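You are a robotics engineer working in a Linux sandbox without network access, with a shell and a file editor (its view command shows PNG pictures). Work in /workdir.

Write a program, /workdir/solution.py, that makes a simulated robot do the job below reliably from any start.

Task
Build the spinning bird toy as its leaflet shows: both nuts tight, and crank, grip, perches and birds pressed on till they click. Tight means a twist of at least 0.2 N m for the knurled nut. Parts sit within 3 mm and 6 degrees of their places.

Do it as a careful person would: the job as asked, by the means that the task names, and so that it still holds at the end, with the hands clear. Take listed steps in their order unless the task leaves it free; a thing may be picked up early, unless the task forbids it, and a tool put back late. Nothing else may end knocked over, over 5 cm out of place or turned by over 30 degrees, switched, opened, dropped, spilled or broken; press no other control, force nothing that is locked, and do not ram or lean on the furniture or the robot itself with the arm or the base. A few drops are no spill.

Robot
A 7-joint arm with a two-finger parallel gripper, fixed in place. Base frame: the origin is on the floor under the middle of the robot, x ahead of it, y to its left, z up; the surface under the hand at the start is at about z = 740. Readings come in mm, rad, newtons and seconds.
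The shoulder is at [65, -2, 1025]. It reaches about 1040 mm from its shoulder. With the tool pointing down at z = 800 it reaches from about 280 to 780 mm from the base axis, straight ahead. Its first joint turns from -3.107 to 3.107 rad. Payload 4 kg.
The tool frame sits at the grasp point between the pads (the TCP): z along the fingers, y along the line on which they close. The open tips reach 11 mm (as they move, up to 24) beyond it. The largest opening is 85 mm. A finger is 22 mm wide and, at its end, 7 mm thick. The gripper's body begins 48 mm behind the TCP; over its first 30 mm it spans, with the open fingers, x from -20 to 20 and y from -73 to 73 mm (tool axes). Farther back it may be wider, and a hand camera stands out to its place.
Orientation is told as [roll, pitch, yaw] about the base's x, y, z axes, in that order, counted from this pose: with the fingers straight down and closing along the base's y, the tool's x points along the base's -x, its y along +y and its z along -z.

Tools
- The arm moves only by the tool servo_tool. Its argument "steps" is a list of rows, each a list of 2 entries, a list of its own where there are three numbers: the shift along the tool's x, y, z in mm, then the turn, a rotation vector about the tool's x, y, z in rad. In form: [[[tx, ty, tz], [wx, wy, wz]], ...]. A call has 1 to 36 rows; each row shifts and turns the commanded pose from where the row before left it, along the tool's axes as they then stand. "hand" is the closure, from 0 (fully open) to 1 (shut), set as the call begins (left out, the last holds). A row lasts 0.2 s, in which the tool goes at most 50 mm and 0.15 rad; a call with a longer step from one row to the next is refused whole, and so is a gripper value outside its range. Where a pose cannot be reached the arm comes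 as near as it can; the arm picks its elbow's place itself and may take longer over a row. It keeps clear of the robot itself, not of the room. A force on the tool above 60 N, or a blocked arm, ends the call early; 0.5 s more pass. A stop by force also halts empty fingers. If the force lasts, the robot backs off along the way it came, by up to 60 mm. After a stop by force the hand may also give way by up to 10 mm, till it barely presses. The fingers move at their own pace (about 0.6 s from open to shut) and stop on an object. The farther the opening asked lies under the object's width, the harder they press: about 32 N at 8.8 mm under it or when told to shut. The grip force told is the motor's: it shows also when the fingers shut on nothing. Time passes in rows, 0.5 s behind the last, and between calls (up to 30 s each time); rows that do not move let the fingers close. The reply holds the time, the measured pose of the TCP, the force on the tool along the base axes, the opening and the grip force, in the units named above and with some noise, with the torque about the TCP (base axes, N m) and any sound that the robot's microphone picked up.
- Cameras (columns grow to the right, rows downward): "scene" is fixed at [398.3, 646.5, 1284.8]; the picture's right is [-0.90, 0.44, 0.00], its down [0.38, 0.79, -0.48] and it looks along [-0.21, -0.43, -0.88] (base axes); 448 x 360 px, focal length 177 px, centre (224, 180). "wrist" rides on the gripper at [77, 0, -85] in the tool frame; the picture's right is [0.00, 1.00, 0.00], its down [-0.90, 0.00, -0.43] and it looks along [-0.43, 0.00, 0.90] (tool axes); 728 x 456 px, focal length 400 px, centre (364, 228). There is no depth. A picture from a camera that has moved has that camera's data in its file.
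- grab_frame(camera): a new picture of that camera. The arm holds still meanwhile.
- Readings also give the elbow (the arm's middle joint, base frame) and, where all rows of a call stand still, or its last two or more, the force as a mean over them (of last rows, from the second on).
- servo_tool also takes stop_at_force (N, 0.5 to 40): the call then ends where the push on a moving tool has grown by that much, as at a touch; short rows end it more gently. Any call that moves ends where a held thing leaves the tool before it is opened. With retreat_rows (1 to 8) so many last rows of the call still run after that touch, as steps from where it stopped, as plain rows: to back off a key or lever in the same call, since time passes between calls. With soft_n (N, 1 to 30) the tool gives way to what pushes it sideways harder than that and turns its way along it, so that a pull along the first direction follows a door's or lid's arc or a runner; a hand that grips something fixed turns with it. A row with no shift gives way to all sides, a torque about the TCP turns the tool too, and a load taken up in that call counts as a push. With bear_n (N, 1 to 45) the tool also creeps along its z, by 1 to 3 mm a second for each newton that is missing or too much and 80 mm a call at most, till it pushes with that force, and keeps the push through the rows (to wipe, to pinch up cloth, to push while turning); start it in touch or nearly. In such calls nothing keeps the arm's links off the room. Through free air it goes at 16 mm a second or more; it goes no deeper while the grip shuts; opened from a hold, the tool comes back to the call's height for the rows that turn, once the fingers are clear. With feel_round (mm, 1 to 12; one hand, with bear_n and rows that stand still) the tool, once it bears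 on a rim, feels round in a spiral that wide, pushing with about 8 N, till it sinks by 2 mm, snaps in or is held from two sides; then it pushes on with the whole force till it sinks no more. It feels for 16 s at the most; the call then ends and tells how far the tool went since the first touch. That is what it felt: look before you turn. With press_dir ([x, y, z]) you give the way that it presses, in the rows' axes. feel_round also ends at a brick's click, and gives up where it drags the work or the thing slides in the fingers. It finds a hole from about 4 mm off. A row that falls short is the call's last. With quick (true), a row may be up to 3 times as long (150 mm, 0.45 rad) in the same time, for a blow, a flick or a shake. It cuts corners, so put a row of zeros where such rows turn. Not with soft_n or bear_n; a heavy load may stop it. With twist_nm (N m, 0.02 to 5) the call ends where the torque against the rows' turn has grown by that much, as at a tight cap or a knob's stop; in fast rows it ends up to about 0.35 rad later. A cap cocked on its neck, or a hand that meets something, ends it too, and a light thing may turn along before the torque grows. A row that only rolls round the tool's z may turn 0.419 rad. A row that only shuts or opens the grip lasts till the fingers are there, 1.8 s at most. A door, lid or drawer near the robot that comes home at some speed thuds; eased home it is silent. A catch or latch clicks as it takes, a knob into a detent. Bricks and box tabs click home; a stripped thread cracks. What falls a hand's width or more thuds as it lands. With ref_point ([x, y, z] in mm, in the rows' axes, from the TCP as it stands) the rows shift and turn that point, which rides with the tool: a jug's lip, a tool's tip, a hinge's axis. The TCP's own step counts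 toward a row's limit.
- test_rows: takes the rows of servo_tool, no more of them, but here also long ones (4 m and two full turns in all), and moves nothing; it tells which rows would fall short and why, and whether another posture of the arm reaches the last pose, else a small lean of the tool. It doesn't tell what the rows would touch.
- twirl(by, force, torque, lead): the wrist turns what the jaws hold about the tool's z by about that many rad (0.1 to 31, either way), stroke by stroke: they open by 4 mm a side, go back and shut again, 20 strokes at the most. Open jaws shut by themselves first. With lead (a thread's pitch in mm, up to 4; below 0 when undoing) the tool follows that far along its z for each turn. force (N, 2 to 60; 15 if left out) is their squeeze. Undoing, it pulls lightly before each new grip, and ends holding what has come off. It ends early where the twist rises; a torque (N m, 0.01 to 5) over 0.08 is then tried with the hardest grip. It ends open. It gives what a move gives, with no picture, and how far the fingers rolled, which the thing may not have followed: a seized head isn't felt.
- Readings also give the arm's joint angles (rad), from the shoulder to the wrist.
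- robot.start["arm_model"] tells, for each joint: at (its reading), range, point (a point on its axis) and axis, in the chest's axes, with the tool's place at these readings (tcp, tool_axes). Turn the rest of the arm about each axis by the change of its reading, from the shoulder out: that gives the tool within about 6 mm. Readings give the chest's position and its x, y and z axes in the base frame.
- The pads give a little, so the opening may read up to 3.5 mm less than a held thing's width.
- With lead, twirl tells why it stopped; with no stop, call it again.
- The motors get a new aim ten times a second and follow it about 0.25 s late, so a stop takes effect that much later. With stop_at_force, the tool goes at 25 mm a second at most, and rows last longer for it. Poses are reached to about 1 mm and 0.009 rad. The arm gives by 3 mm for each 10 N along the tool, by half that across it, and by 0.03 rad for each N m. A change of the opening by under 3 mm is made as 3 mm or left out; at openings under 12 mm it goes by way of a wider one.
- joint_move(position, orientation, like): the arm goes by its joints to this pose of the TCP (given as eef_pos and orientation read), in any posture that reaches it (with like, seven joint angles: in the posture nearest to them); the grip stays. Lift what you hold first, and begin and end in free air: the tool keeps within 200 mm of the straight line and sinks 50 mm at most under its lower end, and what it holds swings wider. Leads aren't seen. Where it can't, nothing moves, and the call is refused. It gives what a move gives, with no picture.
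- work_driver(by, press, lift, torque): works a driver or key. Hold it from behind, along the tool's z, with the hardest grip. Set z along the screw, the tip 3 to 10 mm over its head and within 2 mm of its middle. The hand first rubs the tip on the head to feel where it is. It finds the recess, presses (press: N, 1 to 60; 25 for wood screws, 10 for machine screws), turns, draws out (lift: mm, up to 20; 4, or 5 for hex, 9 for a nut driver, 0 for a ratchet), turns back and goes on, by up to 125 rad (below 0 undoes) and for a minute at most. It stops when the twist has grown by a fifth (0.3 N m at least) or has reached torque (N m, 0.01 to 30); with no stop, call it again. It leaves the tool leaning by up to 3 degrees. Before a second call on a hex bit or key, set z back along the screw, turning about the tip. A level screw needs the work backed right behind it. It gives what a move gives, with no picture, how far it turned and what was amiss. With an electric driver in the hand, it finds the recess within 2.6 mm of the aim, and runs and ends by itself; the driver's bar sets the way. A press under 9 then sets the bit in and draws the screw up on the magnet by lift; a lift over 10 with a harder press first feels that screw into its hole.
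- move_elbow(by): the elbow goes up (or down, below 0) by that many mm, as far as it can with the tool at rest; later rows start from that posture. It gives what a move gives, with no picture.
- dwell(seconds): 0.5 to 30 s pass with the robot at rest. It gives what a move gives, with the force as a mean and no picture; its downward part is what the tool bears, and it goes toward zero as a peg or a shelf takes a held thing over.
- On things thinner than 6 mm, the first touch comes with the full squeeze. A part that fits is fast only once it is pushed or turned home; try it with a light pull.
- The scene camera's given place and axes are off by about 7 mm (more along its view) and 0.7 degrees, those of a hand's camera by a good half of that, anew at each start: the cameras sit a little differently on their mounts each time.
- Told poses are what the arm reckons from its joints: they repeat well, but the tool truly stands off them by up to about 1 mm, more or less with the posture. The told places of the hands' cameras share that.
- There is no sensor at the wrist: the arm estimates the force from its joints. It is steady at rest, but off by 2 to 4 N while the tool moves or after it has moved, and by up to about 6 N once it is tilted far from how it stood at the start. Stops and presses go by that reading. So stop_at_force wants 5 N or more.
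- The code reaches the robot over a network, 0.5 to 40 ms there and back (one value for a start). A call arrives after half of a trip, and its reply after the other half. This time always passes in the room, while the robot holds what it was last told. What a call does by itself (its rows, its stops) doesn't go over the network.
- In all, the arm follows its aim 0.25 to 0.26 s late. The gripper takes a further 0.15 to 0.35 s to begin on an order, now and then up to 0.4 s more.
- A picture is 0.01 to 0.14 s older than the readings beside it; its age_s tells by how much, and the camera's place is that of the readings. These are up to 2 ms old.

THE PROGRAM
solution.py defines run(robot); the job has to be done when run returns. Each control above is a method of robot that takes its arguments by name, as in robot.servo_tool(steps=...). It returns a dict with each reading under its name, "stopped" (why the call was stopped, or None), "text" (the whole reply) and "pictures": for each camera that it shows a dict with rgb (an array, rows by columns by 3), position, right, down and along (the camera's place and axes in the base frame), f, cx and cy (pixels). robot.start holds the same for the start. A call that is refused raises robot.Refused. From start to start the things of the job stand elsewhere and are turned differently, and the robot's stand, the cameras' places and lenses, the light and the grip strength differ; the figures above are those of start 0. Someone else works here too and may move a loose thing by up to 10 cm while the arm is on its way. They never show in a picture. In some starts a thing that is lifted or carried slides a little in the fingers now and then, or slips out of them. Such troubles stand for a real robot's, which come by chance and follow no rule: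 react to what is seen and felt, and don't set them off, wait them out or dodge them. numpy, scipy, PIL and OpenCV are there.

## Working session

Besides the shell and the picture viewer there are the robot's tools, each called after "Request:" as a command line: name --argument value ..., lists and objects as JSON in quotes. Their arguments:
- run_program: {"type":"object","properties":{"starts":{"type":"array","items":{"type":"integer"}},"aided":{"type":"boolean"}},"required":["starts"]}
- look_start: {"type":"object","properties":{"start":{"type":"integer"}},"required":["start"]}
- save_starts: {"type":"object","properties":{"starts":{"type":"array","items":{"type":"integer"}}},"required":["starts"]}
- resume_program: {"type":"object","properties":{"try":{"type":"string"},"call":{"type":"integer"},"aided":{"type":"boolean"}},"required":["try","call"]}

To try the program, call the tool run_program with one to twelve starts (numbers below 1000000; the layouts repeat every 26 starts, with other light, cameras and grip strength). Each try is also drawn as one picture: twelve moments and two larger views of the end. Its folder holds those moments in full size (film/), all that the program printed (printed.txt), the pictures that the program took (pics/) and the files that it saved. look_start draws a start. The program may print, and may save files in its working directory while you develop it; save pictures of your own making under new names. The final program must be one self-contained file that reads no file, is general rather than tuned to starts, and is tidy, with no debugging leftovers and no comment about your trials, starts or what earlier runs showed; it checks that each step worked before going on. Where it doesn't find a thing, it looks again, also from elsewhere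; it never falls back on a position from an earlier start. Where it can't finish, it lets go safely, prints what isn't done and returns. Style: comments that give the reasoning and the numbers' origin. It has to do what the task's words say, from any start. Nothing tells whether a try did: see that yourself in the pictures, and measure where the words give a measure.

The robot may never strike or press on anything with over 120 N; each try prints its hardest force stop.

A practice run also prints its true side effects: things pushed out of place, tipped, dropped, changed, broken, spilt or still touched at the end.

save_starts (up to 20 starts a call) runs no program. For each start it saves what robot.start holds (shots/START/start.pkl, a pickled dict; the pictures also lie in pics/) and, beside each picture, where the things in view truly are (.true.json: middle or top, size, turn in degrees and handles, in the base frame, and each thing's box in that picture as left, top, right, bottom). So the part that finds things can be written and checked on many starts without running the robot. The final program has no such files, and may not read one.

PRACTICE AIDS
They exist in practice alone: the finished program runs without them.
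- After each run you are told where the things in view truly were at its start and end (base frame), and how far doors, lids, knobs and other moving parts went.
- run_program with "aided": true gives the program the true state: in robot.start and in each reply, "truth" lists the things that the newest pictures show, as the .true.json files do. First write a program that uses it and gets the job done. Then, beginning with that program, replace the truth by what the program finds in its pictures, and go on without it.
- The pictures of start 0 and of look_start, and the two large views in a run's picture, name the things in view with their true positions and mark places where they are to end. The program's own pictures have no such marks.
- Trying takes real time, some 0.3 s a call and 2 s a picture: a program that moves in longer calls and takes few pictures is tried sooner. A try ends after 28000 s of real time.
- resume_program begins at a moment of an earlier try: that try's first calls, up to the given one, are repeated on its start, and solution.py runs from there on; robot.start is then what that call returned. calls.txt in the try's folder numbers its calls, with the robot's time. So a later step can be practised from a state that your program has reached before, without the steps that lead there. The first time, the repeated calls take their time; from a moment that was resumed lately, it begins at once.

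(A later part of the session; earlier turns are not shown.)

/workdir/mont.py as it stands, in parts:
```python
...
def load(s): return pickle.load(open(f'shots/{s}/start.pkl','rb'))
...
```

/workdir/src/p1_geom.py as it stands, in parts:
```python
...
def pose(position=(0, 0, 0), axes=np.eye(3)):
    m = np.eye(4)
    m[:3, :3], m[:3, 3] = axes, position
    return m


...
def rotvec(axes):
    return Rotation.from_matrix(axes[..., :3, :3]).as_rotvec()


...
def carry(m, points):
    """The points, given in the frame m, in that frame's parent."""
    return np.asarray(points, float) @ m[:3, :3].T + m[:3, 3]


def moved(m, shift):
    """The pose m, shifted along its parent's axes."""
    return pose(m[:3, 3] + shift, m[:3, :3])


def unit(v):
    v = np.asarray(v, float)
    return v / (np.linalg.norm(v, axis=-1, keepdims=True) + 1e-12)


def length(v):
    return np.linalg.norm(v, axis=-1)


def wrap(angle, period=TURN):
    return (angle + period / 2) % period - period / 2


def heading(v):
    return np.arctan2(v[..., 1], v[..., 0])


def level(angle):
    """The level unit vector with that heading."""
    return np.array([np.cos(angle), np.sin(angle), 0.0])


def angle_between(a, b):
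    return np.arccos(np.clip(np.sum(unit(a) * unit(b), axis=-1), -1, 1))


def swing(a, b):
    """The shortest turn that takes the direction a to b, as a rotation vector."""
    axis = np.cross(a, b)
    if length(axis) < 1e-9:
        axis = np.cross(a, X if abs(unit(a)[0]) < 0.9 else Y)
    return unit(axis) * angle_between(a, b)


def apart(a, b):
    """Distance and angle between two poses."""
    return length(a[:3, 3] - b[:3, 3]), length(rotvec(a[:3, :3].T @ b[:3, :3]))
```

View /workdir/v/s.png

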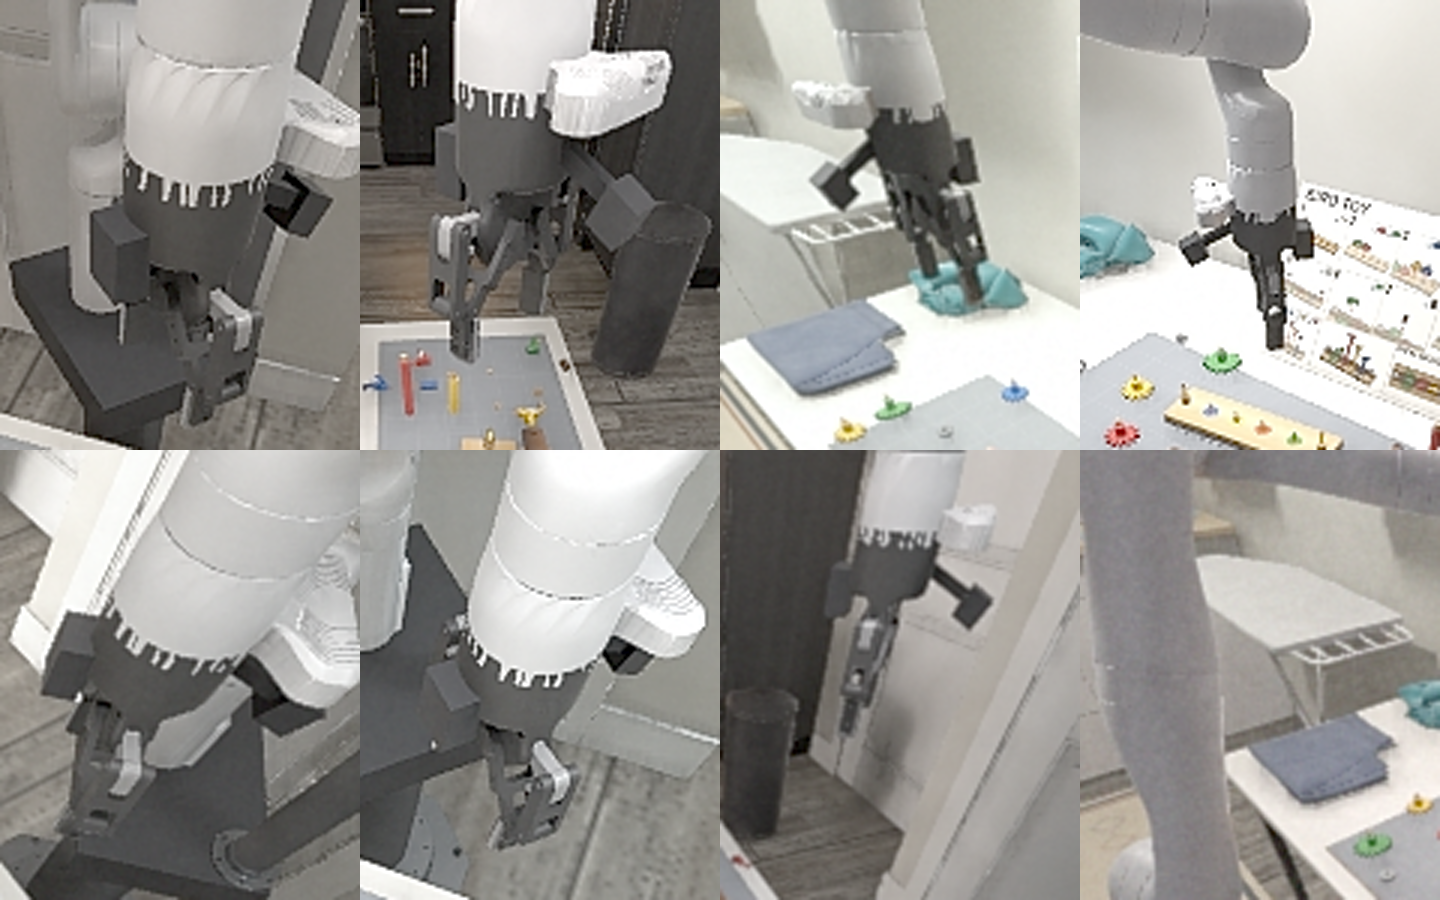

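```bash
cd /workdir; cat > src/p3_arm.py <<'E'


# ----------------------------------------------------------------------------------------------
# The arm
# ----------------------------------------------------------------------------------------------

# Link lengths, read off robot.start["arm_model"] with all joints at zero.
SHOULDER = np.array([60.0, 0.0, 1025.0])
UPPER_ARM, FOREARM, WRIST_TO_TCP = 420.8, 314.4, 309.5
OPEN = 85.0                          # the largest opening
ROW_MM, ROW_RAD, ROW_ROLL = 48.0, 0.145, 0.40     # just under what one row may do
MAX_ROWS = 36


class Trouble(Exception):
    """A step did not go as planned; the caller looks again and retries."""


def wrist_of(tool):
    return tool[..., :3, 3] - WRIST_TO_TCP * tool[..., :3, 2]


def posture(tools):
    """Shoulder-to-wrist distance, the wrist's bend and the elbow's place, with the elbow up."""
    wrist = wrist_of(tools)
    span = length(wrist - SHOULDER)
    along = unit(wrist - SHOULDER)
    up = unit(Z - along * along[..., 2:])
    run = (UPPER_ARM ** 2 - FOREARM ** 2 + span ** 2) / (2 * span)
    rise = np.sqrt(np.maximum(UPPER_ARM ** 2 - run ** 2, 0))
    elbow = SHOULDER + along * run[..., None] + up * rise[..., None]
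    return span, angle_between(wrist - elbow, tools[..., :3, 2]), elbow


def lean_and_spin(axes):
    """Splits the tool's axes into a spin about the vertical, followed by a lean."""
    lean = swing(-Z, axes[:3, 2])
    return lean, heading((rot(-lean) @ axes[:3, :3] @ DOWN)[:, 0])


def tool_axes(lean, spin):
    return rot(lean) @ rot(Z * spin) @ DOWN


def last_joint(tool):
    """Where joint 7 stands for this pose, roughly: at 0 the camera is on the far side."""
    return wrap(lean_and_spin(tool)[1] - heading(wrist_of(tool) - SHOULDER) - np.pi)


def strain(tool):
    """How near a pose is to the arm's limits: 0 is at ease, from 1 on it is out of reach."""
    span, bend, _ = posture(tool)
    return max((span - 680) / 48, (340 - span) / 70, (bend - 1.65) / 0.33,
               (abs(last_joint(tool)) - 2.5) / 0.5, 0.0)


def between(a, b, share):
    """The pose that lies this share of the way from a to b."""
    turn = rotvec(a[:3, :3].T @ b[:3, :3])
    return pose(a[:3, 3] + share * (b[:3, 3] - a[:3, 3]), a[:3, :3] @ rot(turn * share))


def rows_along(poses, step=ROW_MM, turn_step=ROW_RAD):
    """servo_tool rows that lead from the first pose through all the others."""
    rows = []
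    for a, b in zip(poses, poses[1:]):
        distance, angle = apart(a, b)
        only_rolls = distance < 1e-6 and angle_between(a[:3, 2], b[:3, 2]) < 1e-6
        limit = max(turn_step, ROW_ROLL) if only_rolls and turn_step >= ROW_RAD else turn_step
        count = int(np.ceil(max(distance / step, angle / limit) - 1e-6))
        for k in range(count):
            row = inv(between(a, b, k / count)) @ between(a, b, (k + 1) / count)
            shift = np.round(row[:3, 3], 6)
            rows.append([shift.tolist(), np.round(rotvec(row), 7).tolist()])
    return rows


class Arm:
    """The robot's controls, in terms of poses in the base frame."""

    def __init__(self, robot):
        self.robot = robot
        self.bias = np.zeros(3)      # the told TCP's offset against the told camera places
        self.sounds = []
        self.read(robot.start)
        self.aim = self.tool         # the commanded pose, from which rows count

    def read(self, reply):
        self.reply = reply
        axes = Rotation.from_euler("xyz", reply["orientation"]).as_matrix() @ DOWN
        self.tool = pose(np.array(reply["eef_pos"]) - self.bias, axes)
        self.joints = np.array(reply["joint angles"])
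        self.width = reply["grip_width"]
        self.force = np.array(reply["ft_force"])
        self.sounds += [line for line in reply["text"].splitlines()
                        if "click" in line or "thud" in line or "crack" in line]
        return reply

    def call(self, control, **arguments):
        """Runs a control that leaves the commanded pose wherever it has ended."""
        self.read(getattr(self.robot, control)(**arguments))
        self.aim = self.tool
        return self.reply

    def follow(self, poses, step=ROW_MM, turn_step=ROW_RAD, width=None, rest=0, **options):
        """Goes through the poses. Returns False if the arm was stopped or fell short."""
        rows = rows_along([self.aim] + list(poses), step, turn_step)
        rows += [[[0, 0, 0], [0, 0, 0]]] * max(rest, not rows)
        if width is not None:
            options["hand"] = float(np.clip(1 - width / OPEN, 0, 1))
        for first in range(0, len(rows), MAX_ROWS):
            reply = self.read(self.robot.servo_tool(steps=rows[first:first + MAX_ROWS], **options))
            if reply["stopped"] or "out of reach" in reply["text"]:
                self.aim = self.tool
                return False
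        if len(poses):
            self.aim = poses[-1]
        # Yielding moves shift the commanded pose, and so does a stop that went untold.
        distance, angle = apart(self.aim, self.tool)
        if "bear_n" in options or "soft_n" in options or distance > 15 or angle > 0.1:
            self.aim = self.tool
        return True

    def go(self, poses, **options):
        if not self.follow(poses, **options):
            raise Trouble(f"the arm stopped short ({self.reply['stopped'] or 'out of reach'})")

    def set_width(self, width):
        self.follow([], width=width)

    def reaches(self, poses):
        """Asks the robot whether it can go through these poses from where it stands."""
        for step, turn_step in ((80, 0.3), (160, 0.5), (400, 1.0)):
            rows = rows_along([self.aim] + list(poses), step, turn_step)
            if len(rows) <= MAX_ROWS:
                break
        try:
            return not rows or "every row is in reach" in self.robot.test_rows(steps=rows)["text"]
        except self.robot.Refused:
            return False
E
python3 - <<'E'
import json,numpy as np,pickle
for s in range(26):
    th={}
    for c in ('scene','wrist'):
        for t in json.load(open(f'/workdir/shots/{s}/pics/000_{c}.true.json'))['things']: th[t['name']]=t
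    if 'bird toy leaflet' in th: print(s,th['bird toy leaflet'])
E
```

```text
15 {'name': 'bird toy leaflet', 'centre': [728.0, 491.0, 873.0], 'size': [420.0, 193.0, 265.0], 'yaw': -53.0, 'tilt': 0, 'foot_top_z': [740.0, 1005.0], 'box': [321, 208, 728, 456]}
18 {'name': 'bird toy leaflet', 'centre': [717.0, 514.0, 873.0], 'size': [420.0, 193.0, 265.0], 'yaw': -44.0, 'tilt': 0, 'foot_top_z': [740.0, 1005.0], 'box': [405, 168, 728, 456]}
```

```bash
cd /workdir; cat > src/p5_room.py <<'E'


# ----------------------------------------------------------------------------------------------
# Room for the hand: clearances, ways and places to look from
# ----------------------------------------------------------------------------------------------

def tip_reach(width):
    """How far the fingertips lie beyond the TCP: they swing on links 57 mm long."""
    return 11.0 + (np.sqrt(57.1 ** 2 - (37.6 - (OPEN - width) / 2) ** 2) - 43.0) * 13 / 13.9


def hand_boxes(width):
    """The hand as boxes in the tool frame (low corners, high corners); the two pads come first."""
    half, tip = width / 2, tip_reach(width)
    sided = [((-11, half, tip - 38), (11, half + 7, tip)),                    # pad
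             ((-9, half + 6, tip - 42), (9, half + 14, tip - 6)),             # finger
             ((-15, half + 1, tip - 62), (15, half + 27, tip - 35)),          # knuckle
             ((-20, 0, -80), (20, 73 - (OPEN - width) * 0.12, tip - 58))]     # links
    boxes = []
    for low, high in sided:
        boxes += [(low, high), ((low[0], -high[1], low[2]), (high[0], -low[1], high[2]))]
    boxes += [((-38, -48, -150), (38, 48, -78)),          # body
              ((30, -24, -125), (100, 24, -72)),          # hand camera and its bracket
              ((-64, -20, -130), (-30, 20, -78)),         # box opposite the camera
              ((-46, -46, -345), (46, 46, -150)),         # wrist
              ((30, -48, -185), (88, 48, -140))]          # the arm's own camera module
    boxes = np.array(boxes, float)
    return boxes[:, 0], boxes[:, 1]


CORNERS = np.array([[i, j, k] for i in (0, 1) for j in (0, 1) for k in (0, 1)], float)


def box_distances(points, low, high):
    """Signed distance of each point (rows) from each box (columns)."""
    outside = np.maximum(low - points[:, None], points[:, None] - high)
    return length(np.maximum(outside, 0)) + np.minimum(outside.max(axis=2), 0)


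class Room:
    """All that the hand must keep clear of: the table, the work board and clouds of points."""

    def __init__(self):
        self.board = None
        self.clouds = {}

    def on_board(self, points, margin=0.0):
        local = carry(inv(self.board), points)
        return np.all(np.abs(local[..., :2]) < BOARD_HALF + margin, axis=-1)

    def floor(self, points, margin=0.0):
        """The height of the surface under these points."""
        if self.board is None:
            return np.full(np.shape(points)[:-1], TABLE_Z + BOARD_THICK)
        return self.board[2, 3] - BOARD_THICK * ~self.on_board(points, margin)

    def obstacles(self, without=()):
        clouds = [cloud for name, cloud in self.clouds.items() if name not in without]
        return np.vstack(clouds) if clouds else np.zeros((0, 3))

    def clearance(self, tool, width, points, load=None):
        """The least gap to the points, and to the surface below. load: held points, tool frame."""
        low, high = hand_boxes(width)
        corners = carry(tool, low[:, None] + CORNERS * (high - low)[:, None])
        # Pads stay close to the surface; the bulky parts are only known to a few mm.
        slack = np.where(np.arange(len(low)) < 4, 0.0, 4.0)
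        above = (corners[..., 2] - self.floor(corners) - slack[:, None]).min()
        gap = 60.0
        local = carry(inv(tool), points)
        near = local[(np.abs(local[:, :2]).max(axis=1) < 130) & (local[:, 2] < 55)]
        for part, boxes in ((near[near[:, 2] > -100], slice(0, 8)),
                            (near[near[:, 2] < -45], slice(8, None))):
            if len(part):
                gap = min(gap, (box_distances(part, low[boxes], high[boxes]) - slack[boxes]).min())
        # The forearm, 55 mm in radius, only matters for tall things.
        tall = points[points[:, 2] > TABLE_Z + 100]
        wrist, elbow = wrist_of(tool), posture(tool)[2]
        if len(tall):
            share = np.clip((tall - wrist) @ (elbow - wrist) / FOREARM ** 2, 0, 1)
            gap = min(gap, length(tall - wrist - share[:, None] * (elbow - wrist)).min() - 65)
        if load is not None:
            held = carry(tool, load)
            above = min(above, (held[:, 2] - self.floor(held)).min())
            close = local[np.all((local > load.min(0) - 30) & (local < load.max(0) + 30), axis=1)]
            if len(close):
                gap = min(gap, cKDTree(load).query(close)[0].min() - 2)
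        return gap, above

    def is_free(self, poses, width, points, margin, load=None):
        """Whether the hand keeps the margin on its way through the poses."""
        for a, b in zip(poses, poses[1:]):
            distance, angle = apart(a, b)
            count = int(np.ceil(max(distance, angle * 120) / 14)) or 1
            for k in range(1, count + 1):
                if min(self.clearance(between(a, b, k / count), width, points, load)) < margin:
                    return False
        return True


def within_span(tool):
    """The pose, drawn in towards the shoulder if the arm could not stretch that far."""
    out = wrist_of(tool) - SHOULDER
    allowed = np.sqrt(max(724.0 ** 2 - out[2] ** 2, 0))
    return moved(tool, -unit(out * [1, 1, 0]) * max(length(out[:2]) - allowed, 0))


def arc(start, goal, height, spin_by):
    """Up to the height, round the shoulder while the hand turns, and down to the goal."""
    (lean0, spin0), (lean1, _) = lean_and_spin(start), lean_and_spin(goal)
    out0, out1 = wrist_of(start) - SHOULDER, wrist_of(goal) - SHOULDER
    sweep = wrap(heading(out1) - heading(out0))
    z0, z1 = max(start[2, 3], height), max(goal[2, 3], height)
    count = int(max(abs(sweep) / 0.25, abs(spin_by) / 0.58, length(lean1 - lean0) / 0.29)) + 1
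    poses = []
    for share in np.linspace(0, 1, count + 1):
        axes = tool_axes(lean0 + share * (lean1 - lean0), spin0 + share * spin_by)
        radius = length(out0[:2]) * (1 - share) + length(out1[:2]) * share
        at = SHOULDER + radius * level(heading(out0) + share * sweep) + WRIST_TO_TCP * axes[:, 2]
        at[2] = z0 + share * (z1 - z0)
        poses.append(within_span(pose(at, axes)))
    return poses[z0 <= start[2, 3]:len(poses) - (z1 <= goal[2, 3])] + [goal]


def spins_between(start, goal, joint):
    """The ways to spin from one pose to the other, first the one that suits joint 7 best."""
    spin = wrap(lean_and_spin(goal)[1] - lean_and_spin(start)[1])
    sweep = wrap(heading(wrist_of(goal) - SHOULDER) - heading(wrist_of(start) - SHOULDER))
    options = sorted((spin, spin - TURN, spin + TURN), key=lambda s: abs(joint + s - sweep))
    return [s for s in options[:2] if abs(joint + s - sweep) < 4.4]


def ways(room, start, goal, width, points, load=None, joint=None):
    """Free ways from start to goal, each a list of poses, the lowest first."""
    ends = [min(room.clearance(p, width, points, load)) for p in (start, goal)]
    margin = min(10.0, max(min(ends) - 1, 0.0))
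    lowest = min(start[2, 3], goal[2, 3])
    heights = [lowest] + [h for h in TABLE_Z + np.arange(70, 350, 45) if h > lowest + 20]
    for spin in spins_between(start, goal, last_joint(start) if joint is None else joint):
        for height in heights:
            poses = arc(start, goal, height, spin)
            if room.is_free([start] + poses, width, points, margin, load):
                yield poses
                break


# Hand attitudes to look from: every 15 degrees of spin, upright or leaning in eight directions.
ATTITUDES = np.array([tool_axes(level(towards) * rad(lean), spin)
                      for lean in (0, 15, 30, 45) for spin in rad(np.arange(0, 360, 15))
                      for towards in rad(np.arange(0, 360 if lean else 1, 45))])


def viewpoints(target, distance):
    """Tool poses that show the target from that distance, a little above the picture's middle
    where the fingers never are; also the direction from the target to the camera for each."""
    sight = ATTITUDES @ unit(MOUNT[:3, :3] @ [0, -0.1, 1])
    tools = np.tile(np.eye(4), (len(ATTITUDES), 1, 1))
    tools[:, :3, :3] = ATTITUDES
    tools[:, :3, 3] = target - distance * sight - ATTITUDES @ MOUNT[:3, 3]
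    return tools, -sight
E
cat > src/p2_parts.py <<'E'


# ----------------------------------------------------------------------------------------------
# The kit: shapes as measured in close pictures, each in its own frame with z up as it is mounted
# ----------------------------------------------------------------------------------------------

TABLE_Z = 740.0
BOARD_HALF, BOARD_THICK = np.array([430.0, 165.0]), 10.0
# The hand camera in the tool frame as told (columns: right, down, along); calibrated at each start.
MOUNT = pose([76.85, 0, -84.35], rot(Y * -0.4457) @ rot(Z * np.pi / 2))
E
cat > build.py <<'E'
import glob,sys
code=''.join(open(f).read() for f in sorted(glob.glob('/workdir/src/p*.py')))
open('/workdir/toy.py','w').write(code)
for f in sys.argv[1:]: code+='\n\n'+open(f).read()
open('/workdir/solution.py','w').write(code)
E
mkdir -p exp; cat > exp/survey.py <<'E'
import pickle,time
def truth_cloud(t):
    s=np.array(t['size']); g=np.array(np.meshgrid(*[np.linspace(-a/2,a/2,int(a/12)+2) for a in s])).reshape(3,-1).T
    if t['tilt']>10: g=np.array(np.meshgrid(*[np.linspace(-a,a,5) for a in (s.max()/2,s.max()/2,(t['foot_top_z'][1]-t['foot_top_z'][0])/2)])).reshape(3,-1).T
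    if 'leaflet' in t['name']: g=g[g[:,2]<(g[:,1]+96)*1.43-132+15]
    return carry(pose(t['centre'],rot(Z*rad(t['yaw']))),g)
def run(robot):
    np.set_printoptions(precision=2,suppress=True,linewidth=170)
    arm=Arm(robot); room=Room(); pics=[]; T={}; t0=time.time()
    def note(r):
        for t in r.get('truth') or []:
            k=t['name']+(str(t['centre']) if 'nut' in t['name'] else ''); T[k]=t
            if 'board' in k: room.board=pose([*t['centre'][:2],750],rot(Z*rad(t['yaw'])))
            else: room.clouds[k]=truth_cloud(t)
    note(robot.start)
    def snap(tag):
        r=robot.grab_frame(camera='wrist'); p=dict(r['pictures']['wrist']); p.update(tag=tag,tool=arm.tool,q=arm.joints,truth=r.get('truth'),width=arm.width); note(r)
        p['rgb']=cv2.imencode('.png',p['rgb'])[1]; pics.append(p)
    def travel(goal):
        for w in ways(room,arm.aim,goal,arm.width,room.obstacles(),joint=arm.joints[6]):
            if arm.reaches(w):
                if not arm.follow(w,rest=1): print('SHORT',arm.reply['text'])
                return True
        return False
    def look(target,dist,tag,want=None,cone=0.3,spin=None):
        tools,back=viewpoints(np.array(target,float),dist)
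        cost=np.array([3*strain(t)**2+(1e3 if strain(t)>0.9 else 0)+apart(t,arm.aim)[0]/300+abs(last_joint(t)-arm.joints[6])*0.3 for t in tools])
        cost+=want(back,tools)
        pts=room.obstacles(); n=0
        for i in np.argsort(cost):
            if cost[i]>500 or n>6: break
            if min(room.clearance(tools[i],OPEN,pts))<12: continue
            n+=1
            if travel(tools[i]): snap(tag); return back[i]
        print('no view',tag)
    azs=rad([70,35,0,-35]) if heading(arm.tool[:3,3])>0.3 else rad([-35,0,35,70])
    for i,az in enumerate(azs):
        g=pose(SHOULDER+level(az)*450+Z*65,tool_axes(np.cross(level(az),Z)*rad(40),az+np.pi))
        if i==0:
            e=Rotation.from_matrix(g[:3,:3]@DOWN).as_euler('xyz')
            arm.call('joint_move',position=g[:3,3].tolist(),orientation=e.tolist(),like=[az,-0.1,0,1.7,0,0.8,0]); arm.follow([g])
        elif not travel(g): print('no ring',az)
        snap('ring')
    print('ring',arm.reply['time'],arm.joints)
    B=room.board
    us=np.arange(-440,441,110.)
    if length(carry(B,[440,0,0])-arm.tool[:3,3])<length(carry(B,[-440,0,0])-arm.tool[:3,3]): us=us[::-1]
    for u in us:
        look(carry(B,[u,30,0]),340,'survey',lambda b,t:4*angle_between(b,Z)+2*np.abs(t[:,:3,1]@B[:3,0]))
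    print('survey',arm.reply['time'],arm.joints)
    def several(c,dist,tag,n,tilt=0.4):
        seen=[]
        for k in range(n):
            b=look(c,dist,tag,lambda b,t:4*abs(angle_between(b,Z)-tilt)+sum(6*np.maximum(0.7-angle_between(b,s),0) for s in seen))
            if b is not None: seen.append(b)
    seen=[]
    c=np.array(T['toy base']['centre'])-[0,0,7]
    for j7,tilt in ((0,0.1),(-1.6,0.5),(-2.4,0.7),(0,0.8),(1.6,0.5),(2.4,0.7)):
        look(c,210,'base',lambda b,t:4*abs(angle_between(b,Z)-tilt)+3*abs(np.array([last_joint(x) for x in t])-j7))
    print('calib',arm.reply['time'],arm.joints)
    todo=[k for k in T if not any(x in k for x in ('base','board','leaflet'))]
    while todo:
        k=min(todo,key=lambda k:length(np.array(T[k]['centre'])-arm.tool[:3,3])); todo.remove(k)
        several(T[k]['centre'],230 if 'bridge' in k else 200 if T[k]['size'][2]>60 else 160,k,3)
    print('all',arm.reply['time'],arm.joints,time.time()-t0,time.process_time())
    print({k:(t['centre'],t['yaw']) for k,t in T.items() if 'leaflet' in k or 'board' in k})
    pickle.dump(dict(pics=pics,truth=T),open('pics.pkl','wb'))
E
python3 build.py exp/survey.py; python3 -c "
from toy import *
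print(MOUNT)"; df -h /workdir
```

```text
[[ 5.52504990e-17 -9.02309124e-01 -4.31089602e-01  7.68500000e+01]
 [ 1.00000000e+00  6.12323400e-17  0.00000000e+00  0.00000000e+00]
 [ 2.63966251e-17 -4.31089602e-01  9.02309124e-01 -8.43500000e+01]
 [ 0.00000000e+00  0.00000000e+00  0.00000000e+00  1.00000000e+00]]
Filesystem      Size  Used Avail Use% Mounted on
/dev/vda        252G  1.5G   80G   2% /
```

Request:
run_program --starts '[100,106]' --aided true

```text
start 100: the program crashed; ended at 9 s after 3 calls; force stops 0; side effects: none; picture: runs/008_start100/film.png
truly, at the start (base frame, mm): toy base middle [577.0, -144.0, 776.0], turned -158.0 degrees; green gear middle [629.0, 223.0, 768.0], turned -160.0 degrees; red gear middle [352.0, 15.0, 768.0], turned 13.0 degrees; yellow gear middle [465.0, 117.0, 768.0], turned -177.0 degrees; blue gear middle [344.0, 150.0, 768.0], turned 1.0 degrees; gear bridge middle [386.0, -190.0, 761.0], turned -90.0 degrees; knurled nut middle [443.0, 4.0, 757.0], turned 40.0 degrees; knurled nut middle [606.0, 79.0, 757.0], turned -40.0 degrees; green crank middle [296.0, -149.0, 754.0], turned 143.0 degrees; crank grip middle [342.0, -352.0, 758.0], turned 169.0 degrees; red perch middle [581.0, -400.0, 805.0], turned -90.0 degrees; red bird middle [553.0, -473.0, 759.0], turned -95.0 degrees; yellow perch middle [506.0, -400.0, 787.0], turned -90.0 degrees; yellow bird middle [588.0, -280.0, 759.0], turned -7.0 degrees; blue perch middle [532.0, -569.0, 757.0], turned 165.0 degrees; blue bird middle [349.0, -552.0, 759.0], turned 35.0 degrees
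truly, at the end (base frame, mm): toy base middle [577.0, -144.0, 776.0], turned -158.0 degrees; red gear middle [352.0, 15.0, 768.0], turned 13.0 degrees; yellow gear middle [465.0, 117.0, 768.0], turned -177.0 degrees; blue gear middle [344.0, 150.0, 768.0], turned 1.0 degrees; gear bridge middle [386.0, -190.0, 761.0], turned -90.0 degrees; knurled nut middle [606.0, 79.0, 757.0], turned -40.0 degrees; green crank middle [296.0, -149.0, 754.0], turned 143.0 degrees; crank grip middle [342.0, -352.0, 758.0], turned 169.0 degrees; red perch middle [581.0, -400.0, 805.0], turned -90.0 degrees; red bird middle [553.0, -473.0, 759.0], turned -95.0 degrees; yellow perch middle [506.0, -400.0, 787.0], turned -90.0 degrees; yellow bird middle [588.0, -280.0, 759.0], turned -7.0 degrees; blue perch middle [532.0, -569.0, 757.0], turned 165.0 degrees; blue bird middle [349.0, -552.0, 759.0], turned 35.0 degrees; grey work board middle [471.0, -190.0, 751.0], turned -90.0 degrees
Traceback (most recent call last):
  File "solution.py", line 438, in run
    elif not travel(g): print('no ring',az)
             ~~~~~~^^^
  File "solution.py", line 416, in travel
    for w in ways(room,arm.aim,goal,arm.width,room.obstacles(),joint=arm.joints[6]):
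             ~~~~^^^^^^^^^^^^^^^^^^^^^^^^^^^^^^^^^^^^^^^^^^^^^^^^^^^^^^^^^^^^^^^^^^
  File "solution.py", line 375, in ways
    poses = arc(start, goal, height, spin)
  File "solution.py", line 356, in arc
    return poses[z0 <= start[2, 3]:len(poses) - (z1 <= goal[2, 3])] + [goal]
           ~~~~~^^^^^^^^^^^^^^^^^^^^^^^^^^^^^^^^^^^^^^^^^^^^^^^^^^^
TypeError: slice indices must be integers or None or have an __index__ method

start 106: the program crashed; ended at 9 s after 3 calls; force stops 0; side effects: none; picture: runs/008_start106/film.png
truly, at the start (base frame, mm): toy base middle [703.0, 246.0, 776.0], turned -130.0 degrees; green gear middle [239.0, 400.0, 768.0], turned 106.0 degrees; red gear middle [483.0, 361.0, 768.0], turned -100.0 degrees; yellow gear middle [431.0, 598.0, 768.0], turned -129.0 degrees; blue gear middle [327.0, 523.0, 768.0], turned -86.0 degrees; gear bridge middle [549.0, 139.0, 761.0], turned -45.0 degrees; knurled nut middle [552.0, 502.0, 751.0], turned 130.0 degrees; knurled nut middle [538.0, 554.0, 747.0], turned 37.0 degrees; green crank middle [445.0, 124.0, 757.0], turned 57.0 degrees; crank grip middle [763.0, 48.0, 758.0], turned 153.0 degrees; red perch middle [835.0, 128.0, 805.0], turned -45.0 degrees; red bird middle [631.0, -78.0, 751.0], turned -31.0 degrees; yellow perch middle [782.0, 75.0, 787.0], turned -45.0 degrees; yellow bird middle [772.0, -152.0, 759.0], turned -17.0 degrees; blue perch middle [918.0, -19.0, 757.0], turned -85.0 degrees; blue bird middle [557.0, 66.0, 759.0], turned -51.0 degrees
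truly, at the end (base frame, mm): toy base middle [703.0, 246.0, 776.0], turned -130.0 degrees; green gear middle [239.0, 400.0, 768.0], turned 106.0 degrees; red gear middle [483.0, 361.0, 768.0], turned -100.0 degrees; yellow gear middle [431.0, 598.0, 768.0], turned -129.0 degrees; blue gear middle [327.0, 523.0, 768.0], turned -86.0 degrees; gear bridge middle [549.0, 139.0, 761.0], turned -45.0 degrees; knurled nut middle [552.0, 502.0, 751.0], turned 130.0 degrees; knurled nut middle [538.0, 554.0, 747.0], turned 37.0 degrees; green crank middle [445.0, 124.0, 757.0], turned 57.0 degrees; red perch middle [835.0, 128.0, 805.0], turned -45.0 degrees; red bird middle [631.0, -78.0, 751.0], turned -31.0 degrees; yellow perch middle [782.0, 75.0, 787.0], turned -45.0 degrees; yellow bird middle [772.0, -152.0, 759.0], turned -17.0 degrees; blue bird middle [557.0, 66.0, 759.0], turned -51.0 degrees
Traceback (most recent call last):
  File "solution.py", line 438, in run
    elif not travel(g): print('no ring',az)
             ~~~~~~^^^
  File "solution.py", line 416, in travel
    for w in ways(room,arm.aim,goal,arm.width,room.obstacles(),joint=arm.joints[6]):
             ~~~~^^^^^^^^^^^^^^^^^^^^^^^^^^^^^^^^^^^^^^^^^^^^^^^^^^^^^^^^^^^^^^^^^^
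  File "solution.py", line 375, in ways
    poses = arc(start, goal, height, spin)
  File "solution.py", line 356, in arc
    return poses[z0 <= start[2, 3]:len(poses) - (z1 <= goal[2, 3])] + [goal]
           ~~~~~^^^^^^^^^^^^^^^^^^^^^^^^^^^^^^^^^^^^^^^^^^^^^^^^^^^
TypeError: slice indices must be integers or None or have an __index__ method
```

```bash
cd /workdir; ls runs; du -sh runs/*
```

```text
002_start1
004_start18
005_start1
006_start21
007_start15
008_start100
008_start106
732K	runs/002_start1
7.9M	runs/004_start18
17M	runs/005_start1
24M	runs/006_start21
31M	runs/007_start15
4.8M	runs/008_start100
5.2M	runs/008_start106
```

```bash
cd /workdir; python3 - <<'E'
s=open('src/p5_room.py').read()
s=s.replace("""    return poses[z0 <= start[2, 3]:len(poses) - (z1 <= goal[2, 3])] + [goal]""","""    if z1 <= goal[2, 3]:
        poses.pop()
    return poses[int(z0 <= start[2, 3]):] + [goal]""")
open('src/p5_room.py','w').write(s)
E
python3 build.py exp/survey.py
```

```text
(no output)
```

Request:
run_program --starts '[100,106]' --aided true

```text
start 100: the program ran to its end; ended at 196 s after 210 calls; force stops 0; side effects: none; picture: runs/009_start100/film.png
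truly, at the start (base frame, mm): toy base middle [577.0, -144.0, 776.0], turned -158.0 degrees; green gear middle [629.0, 223.0, 768.0], turned -160.0 degrees; red gear middle [352.0, 15.0, 768.0], turned 13.0 degrees; yellow gear middle [465.0, 117.0, 768.0], turned -177.0 degrees; blue gear middle [344.0, 150.0, 768.0], turned 1.0 degrees; gear bridge middle [386.0, -190.0, 761.0], turned -90.0 degrees; knurled nut middle [443.0, 4.0, 757.0], turned 40.0 degrees; knurled nut middle [606.0, 79.0, 757.0], turned -40.0 degrees; green crank middle [296.0, -149.0, 754.0], turned 143.0 degrees; crank grip middle [342.0, -352.0, 758.0], turned 169.0 degrees; red perch middle [581.0, -400.0, 805.0], turned -90.0 degrees; red bird middle [553.0, -473.0, 759.0], turned -95.0 degrees; yellow perch middle [506.0, -400.0, 787.0], turned -90.0 degrees; yellow bird middle [588.0, -280.0, 759.0], turned -7.0 degrees; blue perch middle [532.0, -569.0, 757.0], turned 165.0 degrees; blue bird middle [349.0, -552.0, 759.0], turned 35.0 degrees
truly, at the end (base frame, mm): toy base middle [577.0, -144.0, 776.0], turned -158.0 degrees; green gear middle [629.0, 223.0, 768.0], turned -160.0 degrees; red gear middle [352.0, 15.0, 768.0], turned 13.0 degrees; yellow gear middle [510.0, 150.0, 768.0], turned -178.0 degrees; blue gear middle [344.0, 150.0, 768.0], turned 1.0 degrees; gear bridge middle [386.0, -190.0, 761.0], turned -90.0 degrees; green crank middle [296.0, -149.0, 754.0], turned 143.0 degrees; crank grip middle [342.0, -352.0, 758.0], turned 169.0 degrees; red perch middle [581.0, -400.0, 805.0], turned -90.0 degrees; red bird middle [553.0, -473.0, 759.0], turned -95.0 degrees; yellow perch middle [506.0, -400.0, 787.0], turned -90.0 degrees; yellow bird middle [588.0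, -280.0, 759.0], turned -7.0 degrees; blue perch middle [532.0, -569.0, 757.0], turned 165.0 degrees; blue bird middle [349.0, -552.0, 759.0], turned 35.0 degrees; folded blue shorts middle [462.0, 545.0, 764.0], turned -89.0 degrees; folded grey shorts middle [454.0, 542.0, 748.0], turned -91.0 degrees
ring 14.9 [ 0.07 -0.15 -0.99  2.02 -0.39  0.53  0.39]
survey 35.0 [-0.66  0.75  0.14  1.12  0.35  0.94 -0.99]
calib 55.4 [-0.15  1.12 -0.5   0.78  0.75  1.76  2.15]
all 196.4 [ 0.79  0.9  -0.27  1.31  0.38  0.72  1.43] 214.2649199962616 15.302981333
{'grey work board': ([471.0, -190.0, 751.0], -90.0), 'bird toy leaflet': ([843.0, -182.0, 873.0], -91.0)}

start 106: the program crashed; ended at 177 s after 196 calls; force stops 0; side effects: none; picture: runs/009_start106/film.png
truly, at the start (base frame, mm): toy base middle [703.0, 246.0, 776.0], turned -130.0 degrees; green gear middle [239.0, 400.0, 768.0], turned 106.0 degrees; red gear middle [483.0, 361.0, 768.0], turned -100.0 degrees; yellow gear middle [431.0, 598.0, 768.0], turned -129.0 degrees; blue gear middle [327.0, 523.0, 768.0], turned -86.0 degrees; gear bridge middle [549.0, 139.0, 761.0], turned -45.0 degrees; knurled nut middle [552.0, 502.0, 751.0], turned 130.0 degrees; knurled nut middle [538.0, 554.0, 747.0], turned 37.0 degrees; green crank middle [445.0, 124.0, 757.0], turned 57.0 degrees; crank grip middle [763.0, 48.0, 758.0], turned 153.0 degrees; red perch middle [835.0, 128.0, 805.0], turned -45.0 degrees; red bird middle [631.0, -78.0, 751.0], turned -31.0 degrees; yellow perch middle [782.0, 75.0, 787.0], turned -45.0 degrees; yellow bird middle [772.0, -152.0, 759.0], turned -17.0 degrees; blue perch middle [918.0, -19.0, 757.0], turned -85.0 degrees; blue bird middle [557.0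, 66.0, 759.0], turned -51.0 degrees
truly, at the end (base frame, mm): toy base middle [703.0, 246.0, 776.0], turned -130.0 degrees; green gear middle [239.0, 400.0, 768.0], turned 106.0 degrees; red gear middle [483.0, 361.0, 768.0], turned -100.0 degrees; yellow gear middle [431.0, 598.0, 768.0], turned -129.0 degrees; blue gear middle [327.0, 523.0, 768.0], turned -86.0 degrees; gear bridge middle [549.0, 139.0, 761.0], turned -45.0 degrees; knurled nut middle [552.0, 502.0, 751.0], turned 130.0 degrees; knurled nut middle [538.0, 554.0, 747.0], turned 37.0 degrees; green crank middle [445.0, 124.0, 757.0], turned 57.0 degrees; red perch middle [835.0, 128.0, 805.0], turned -45.0 degrees; yellow perch middle [782.0, 75.0, 787.0], turned -45.0 degrees; folded blue shorts middle [83.0, 712.0, 764.0], turned -44.0 degrees; folded grey shorts middle [79.0, 705.0, 748.0], turned -46.0 degrees; teal shorts middle [302.0, 968.0, 772.0], its own corners (two of the hem, then the upper outer ends) [[365.0, 974.0, 741.0], [273.0, 1037.0, 741.0], [277.0, 1066.0, 766.0], [397.0, 1002.0, 745.0]], the middle of its top edge [248.0, 1034.0, 785.0], 20% lying open
ring 15.0 [ 0.06 -0.16 -0.98  2.03 -0.43  0.54  0.43]
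survey 35.1 [ 0.25  0.98 -0.01  0.9   0.83  0.99 -1.41]
calib 54.2 [-0.33  0.92 -0.93  1.58  0.87  0.55  1.76]
Traceback (most recent call last):
  File "solution.py", line 462, in run
    several(T[k]['centre'],230 if 'bridge' in k else 200 if T[k]['size'][2]>60 else 160,k,3)
    ~~~~~~~^^^^^^^^^^^^^^^^^^^^^^^^^^^^^^^^^^^^^^^^^^^^^^^^^^^^^^^^^^^^^^^^^^^^^^^^^^^^^^^^^
  File "solution.py", line 452, in several
    b=look(c,dist,tag,lambda b,t:4*abs(angle_between(b,Z)-tilt)+sum(6*np.maximum(0.7-angle_between(b,s),0) for s in seen))
  File "solution.py", line 432, in look
    if travel(tools[i]): snap(tag); return back[i]
                         ~~~~^^^^^
  File "solution.py", line 415, in snap
    r=robot.grab_frame(camera='wrist'); p=dict(r['pictures']['wrist']); p.update(tag=tag,tool=arm.tool,q=arm.joints,truth=r.get('truth'),width=arm.width); note(r)
                                                                                                                                                           ~~~~^^^
  File "solution.py", line 412, in note
    else: room.clouds[k]=truth_cloud(t)
                         ~~~~~~~~~~~^^^
  File "solution.py", line 401, in truth_cloud
    s=np.array(t['size']); g=np.array(np.meshgrid(*[np.linspace(-a/2,a/2,int(a/12)+2) for a in s])).reshape(3,-1).T
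               ~^^^^^^^^
KeyError: 'size'
```

```bash
cd /workdir; ls runs; du -sh runs/009*
```

```text
002_start1
004_start18
005_start1
006_start21
007_start15
008_start100
008_start106
009_start100
009_start106
53M	runs/009_start100
34M	runs/009_start106
```

```bash
cd /workdir; sed -i "s/            k=t\['name'\]+/            if 'shorts' in t['name'] or 'size' not in t: continue\n            k=t['name']+/" exp/survey.py; python3 build.py exp/survey.py
```

```text
(no output)
```

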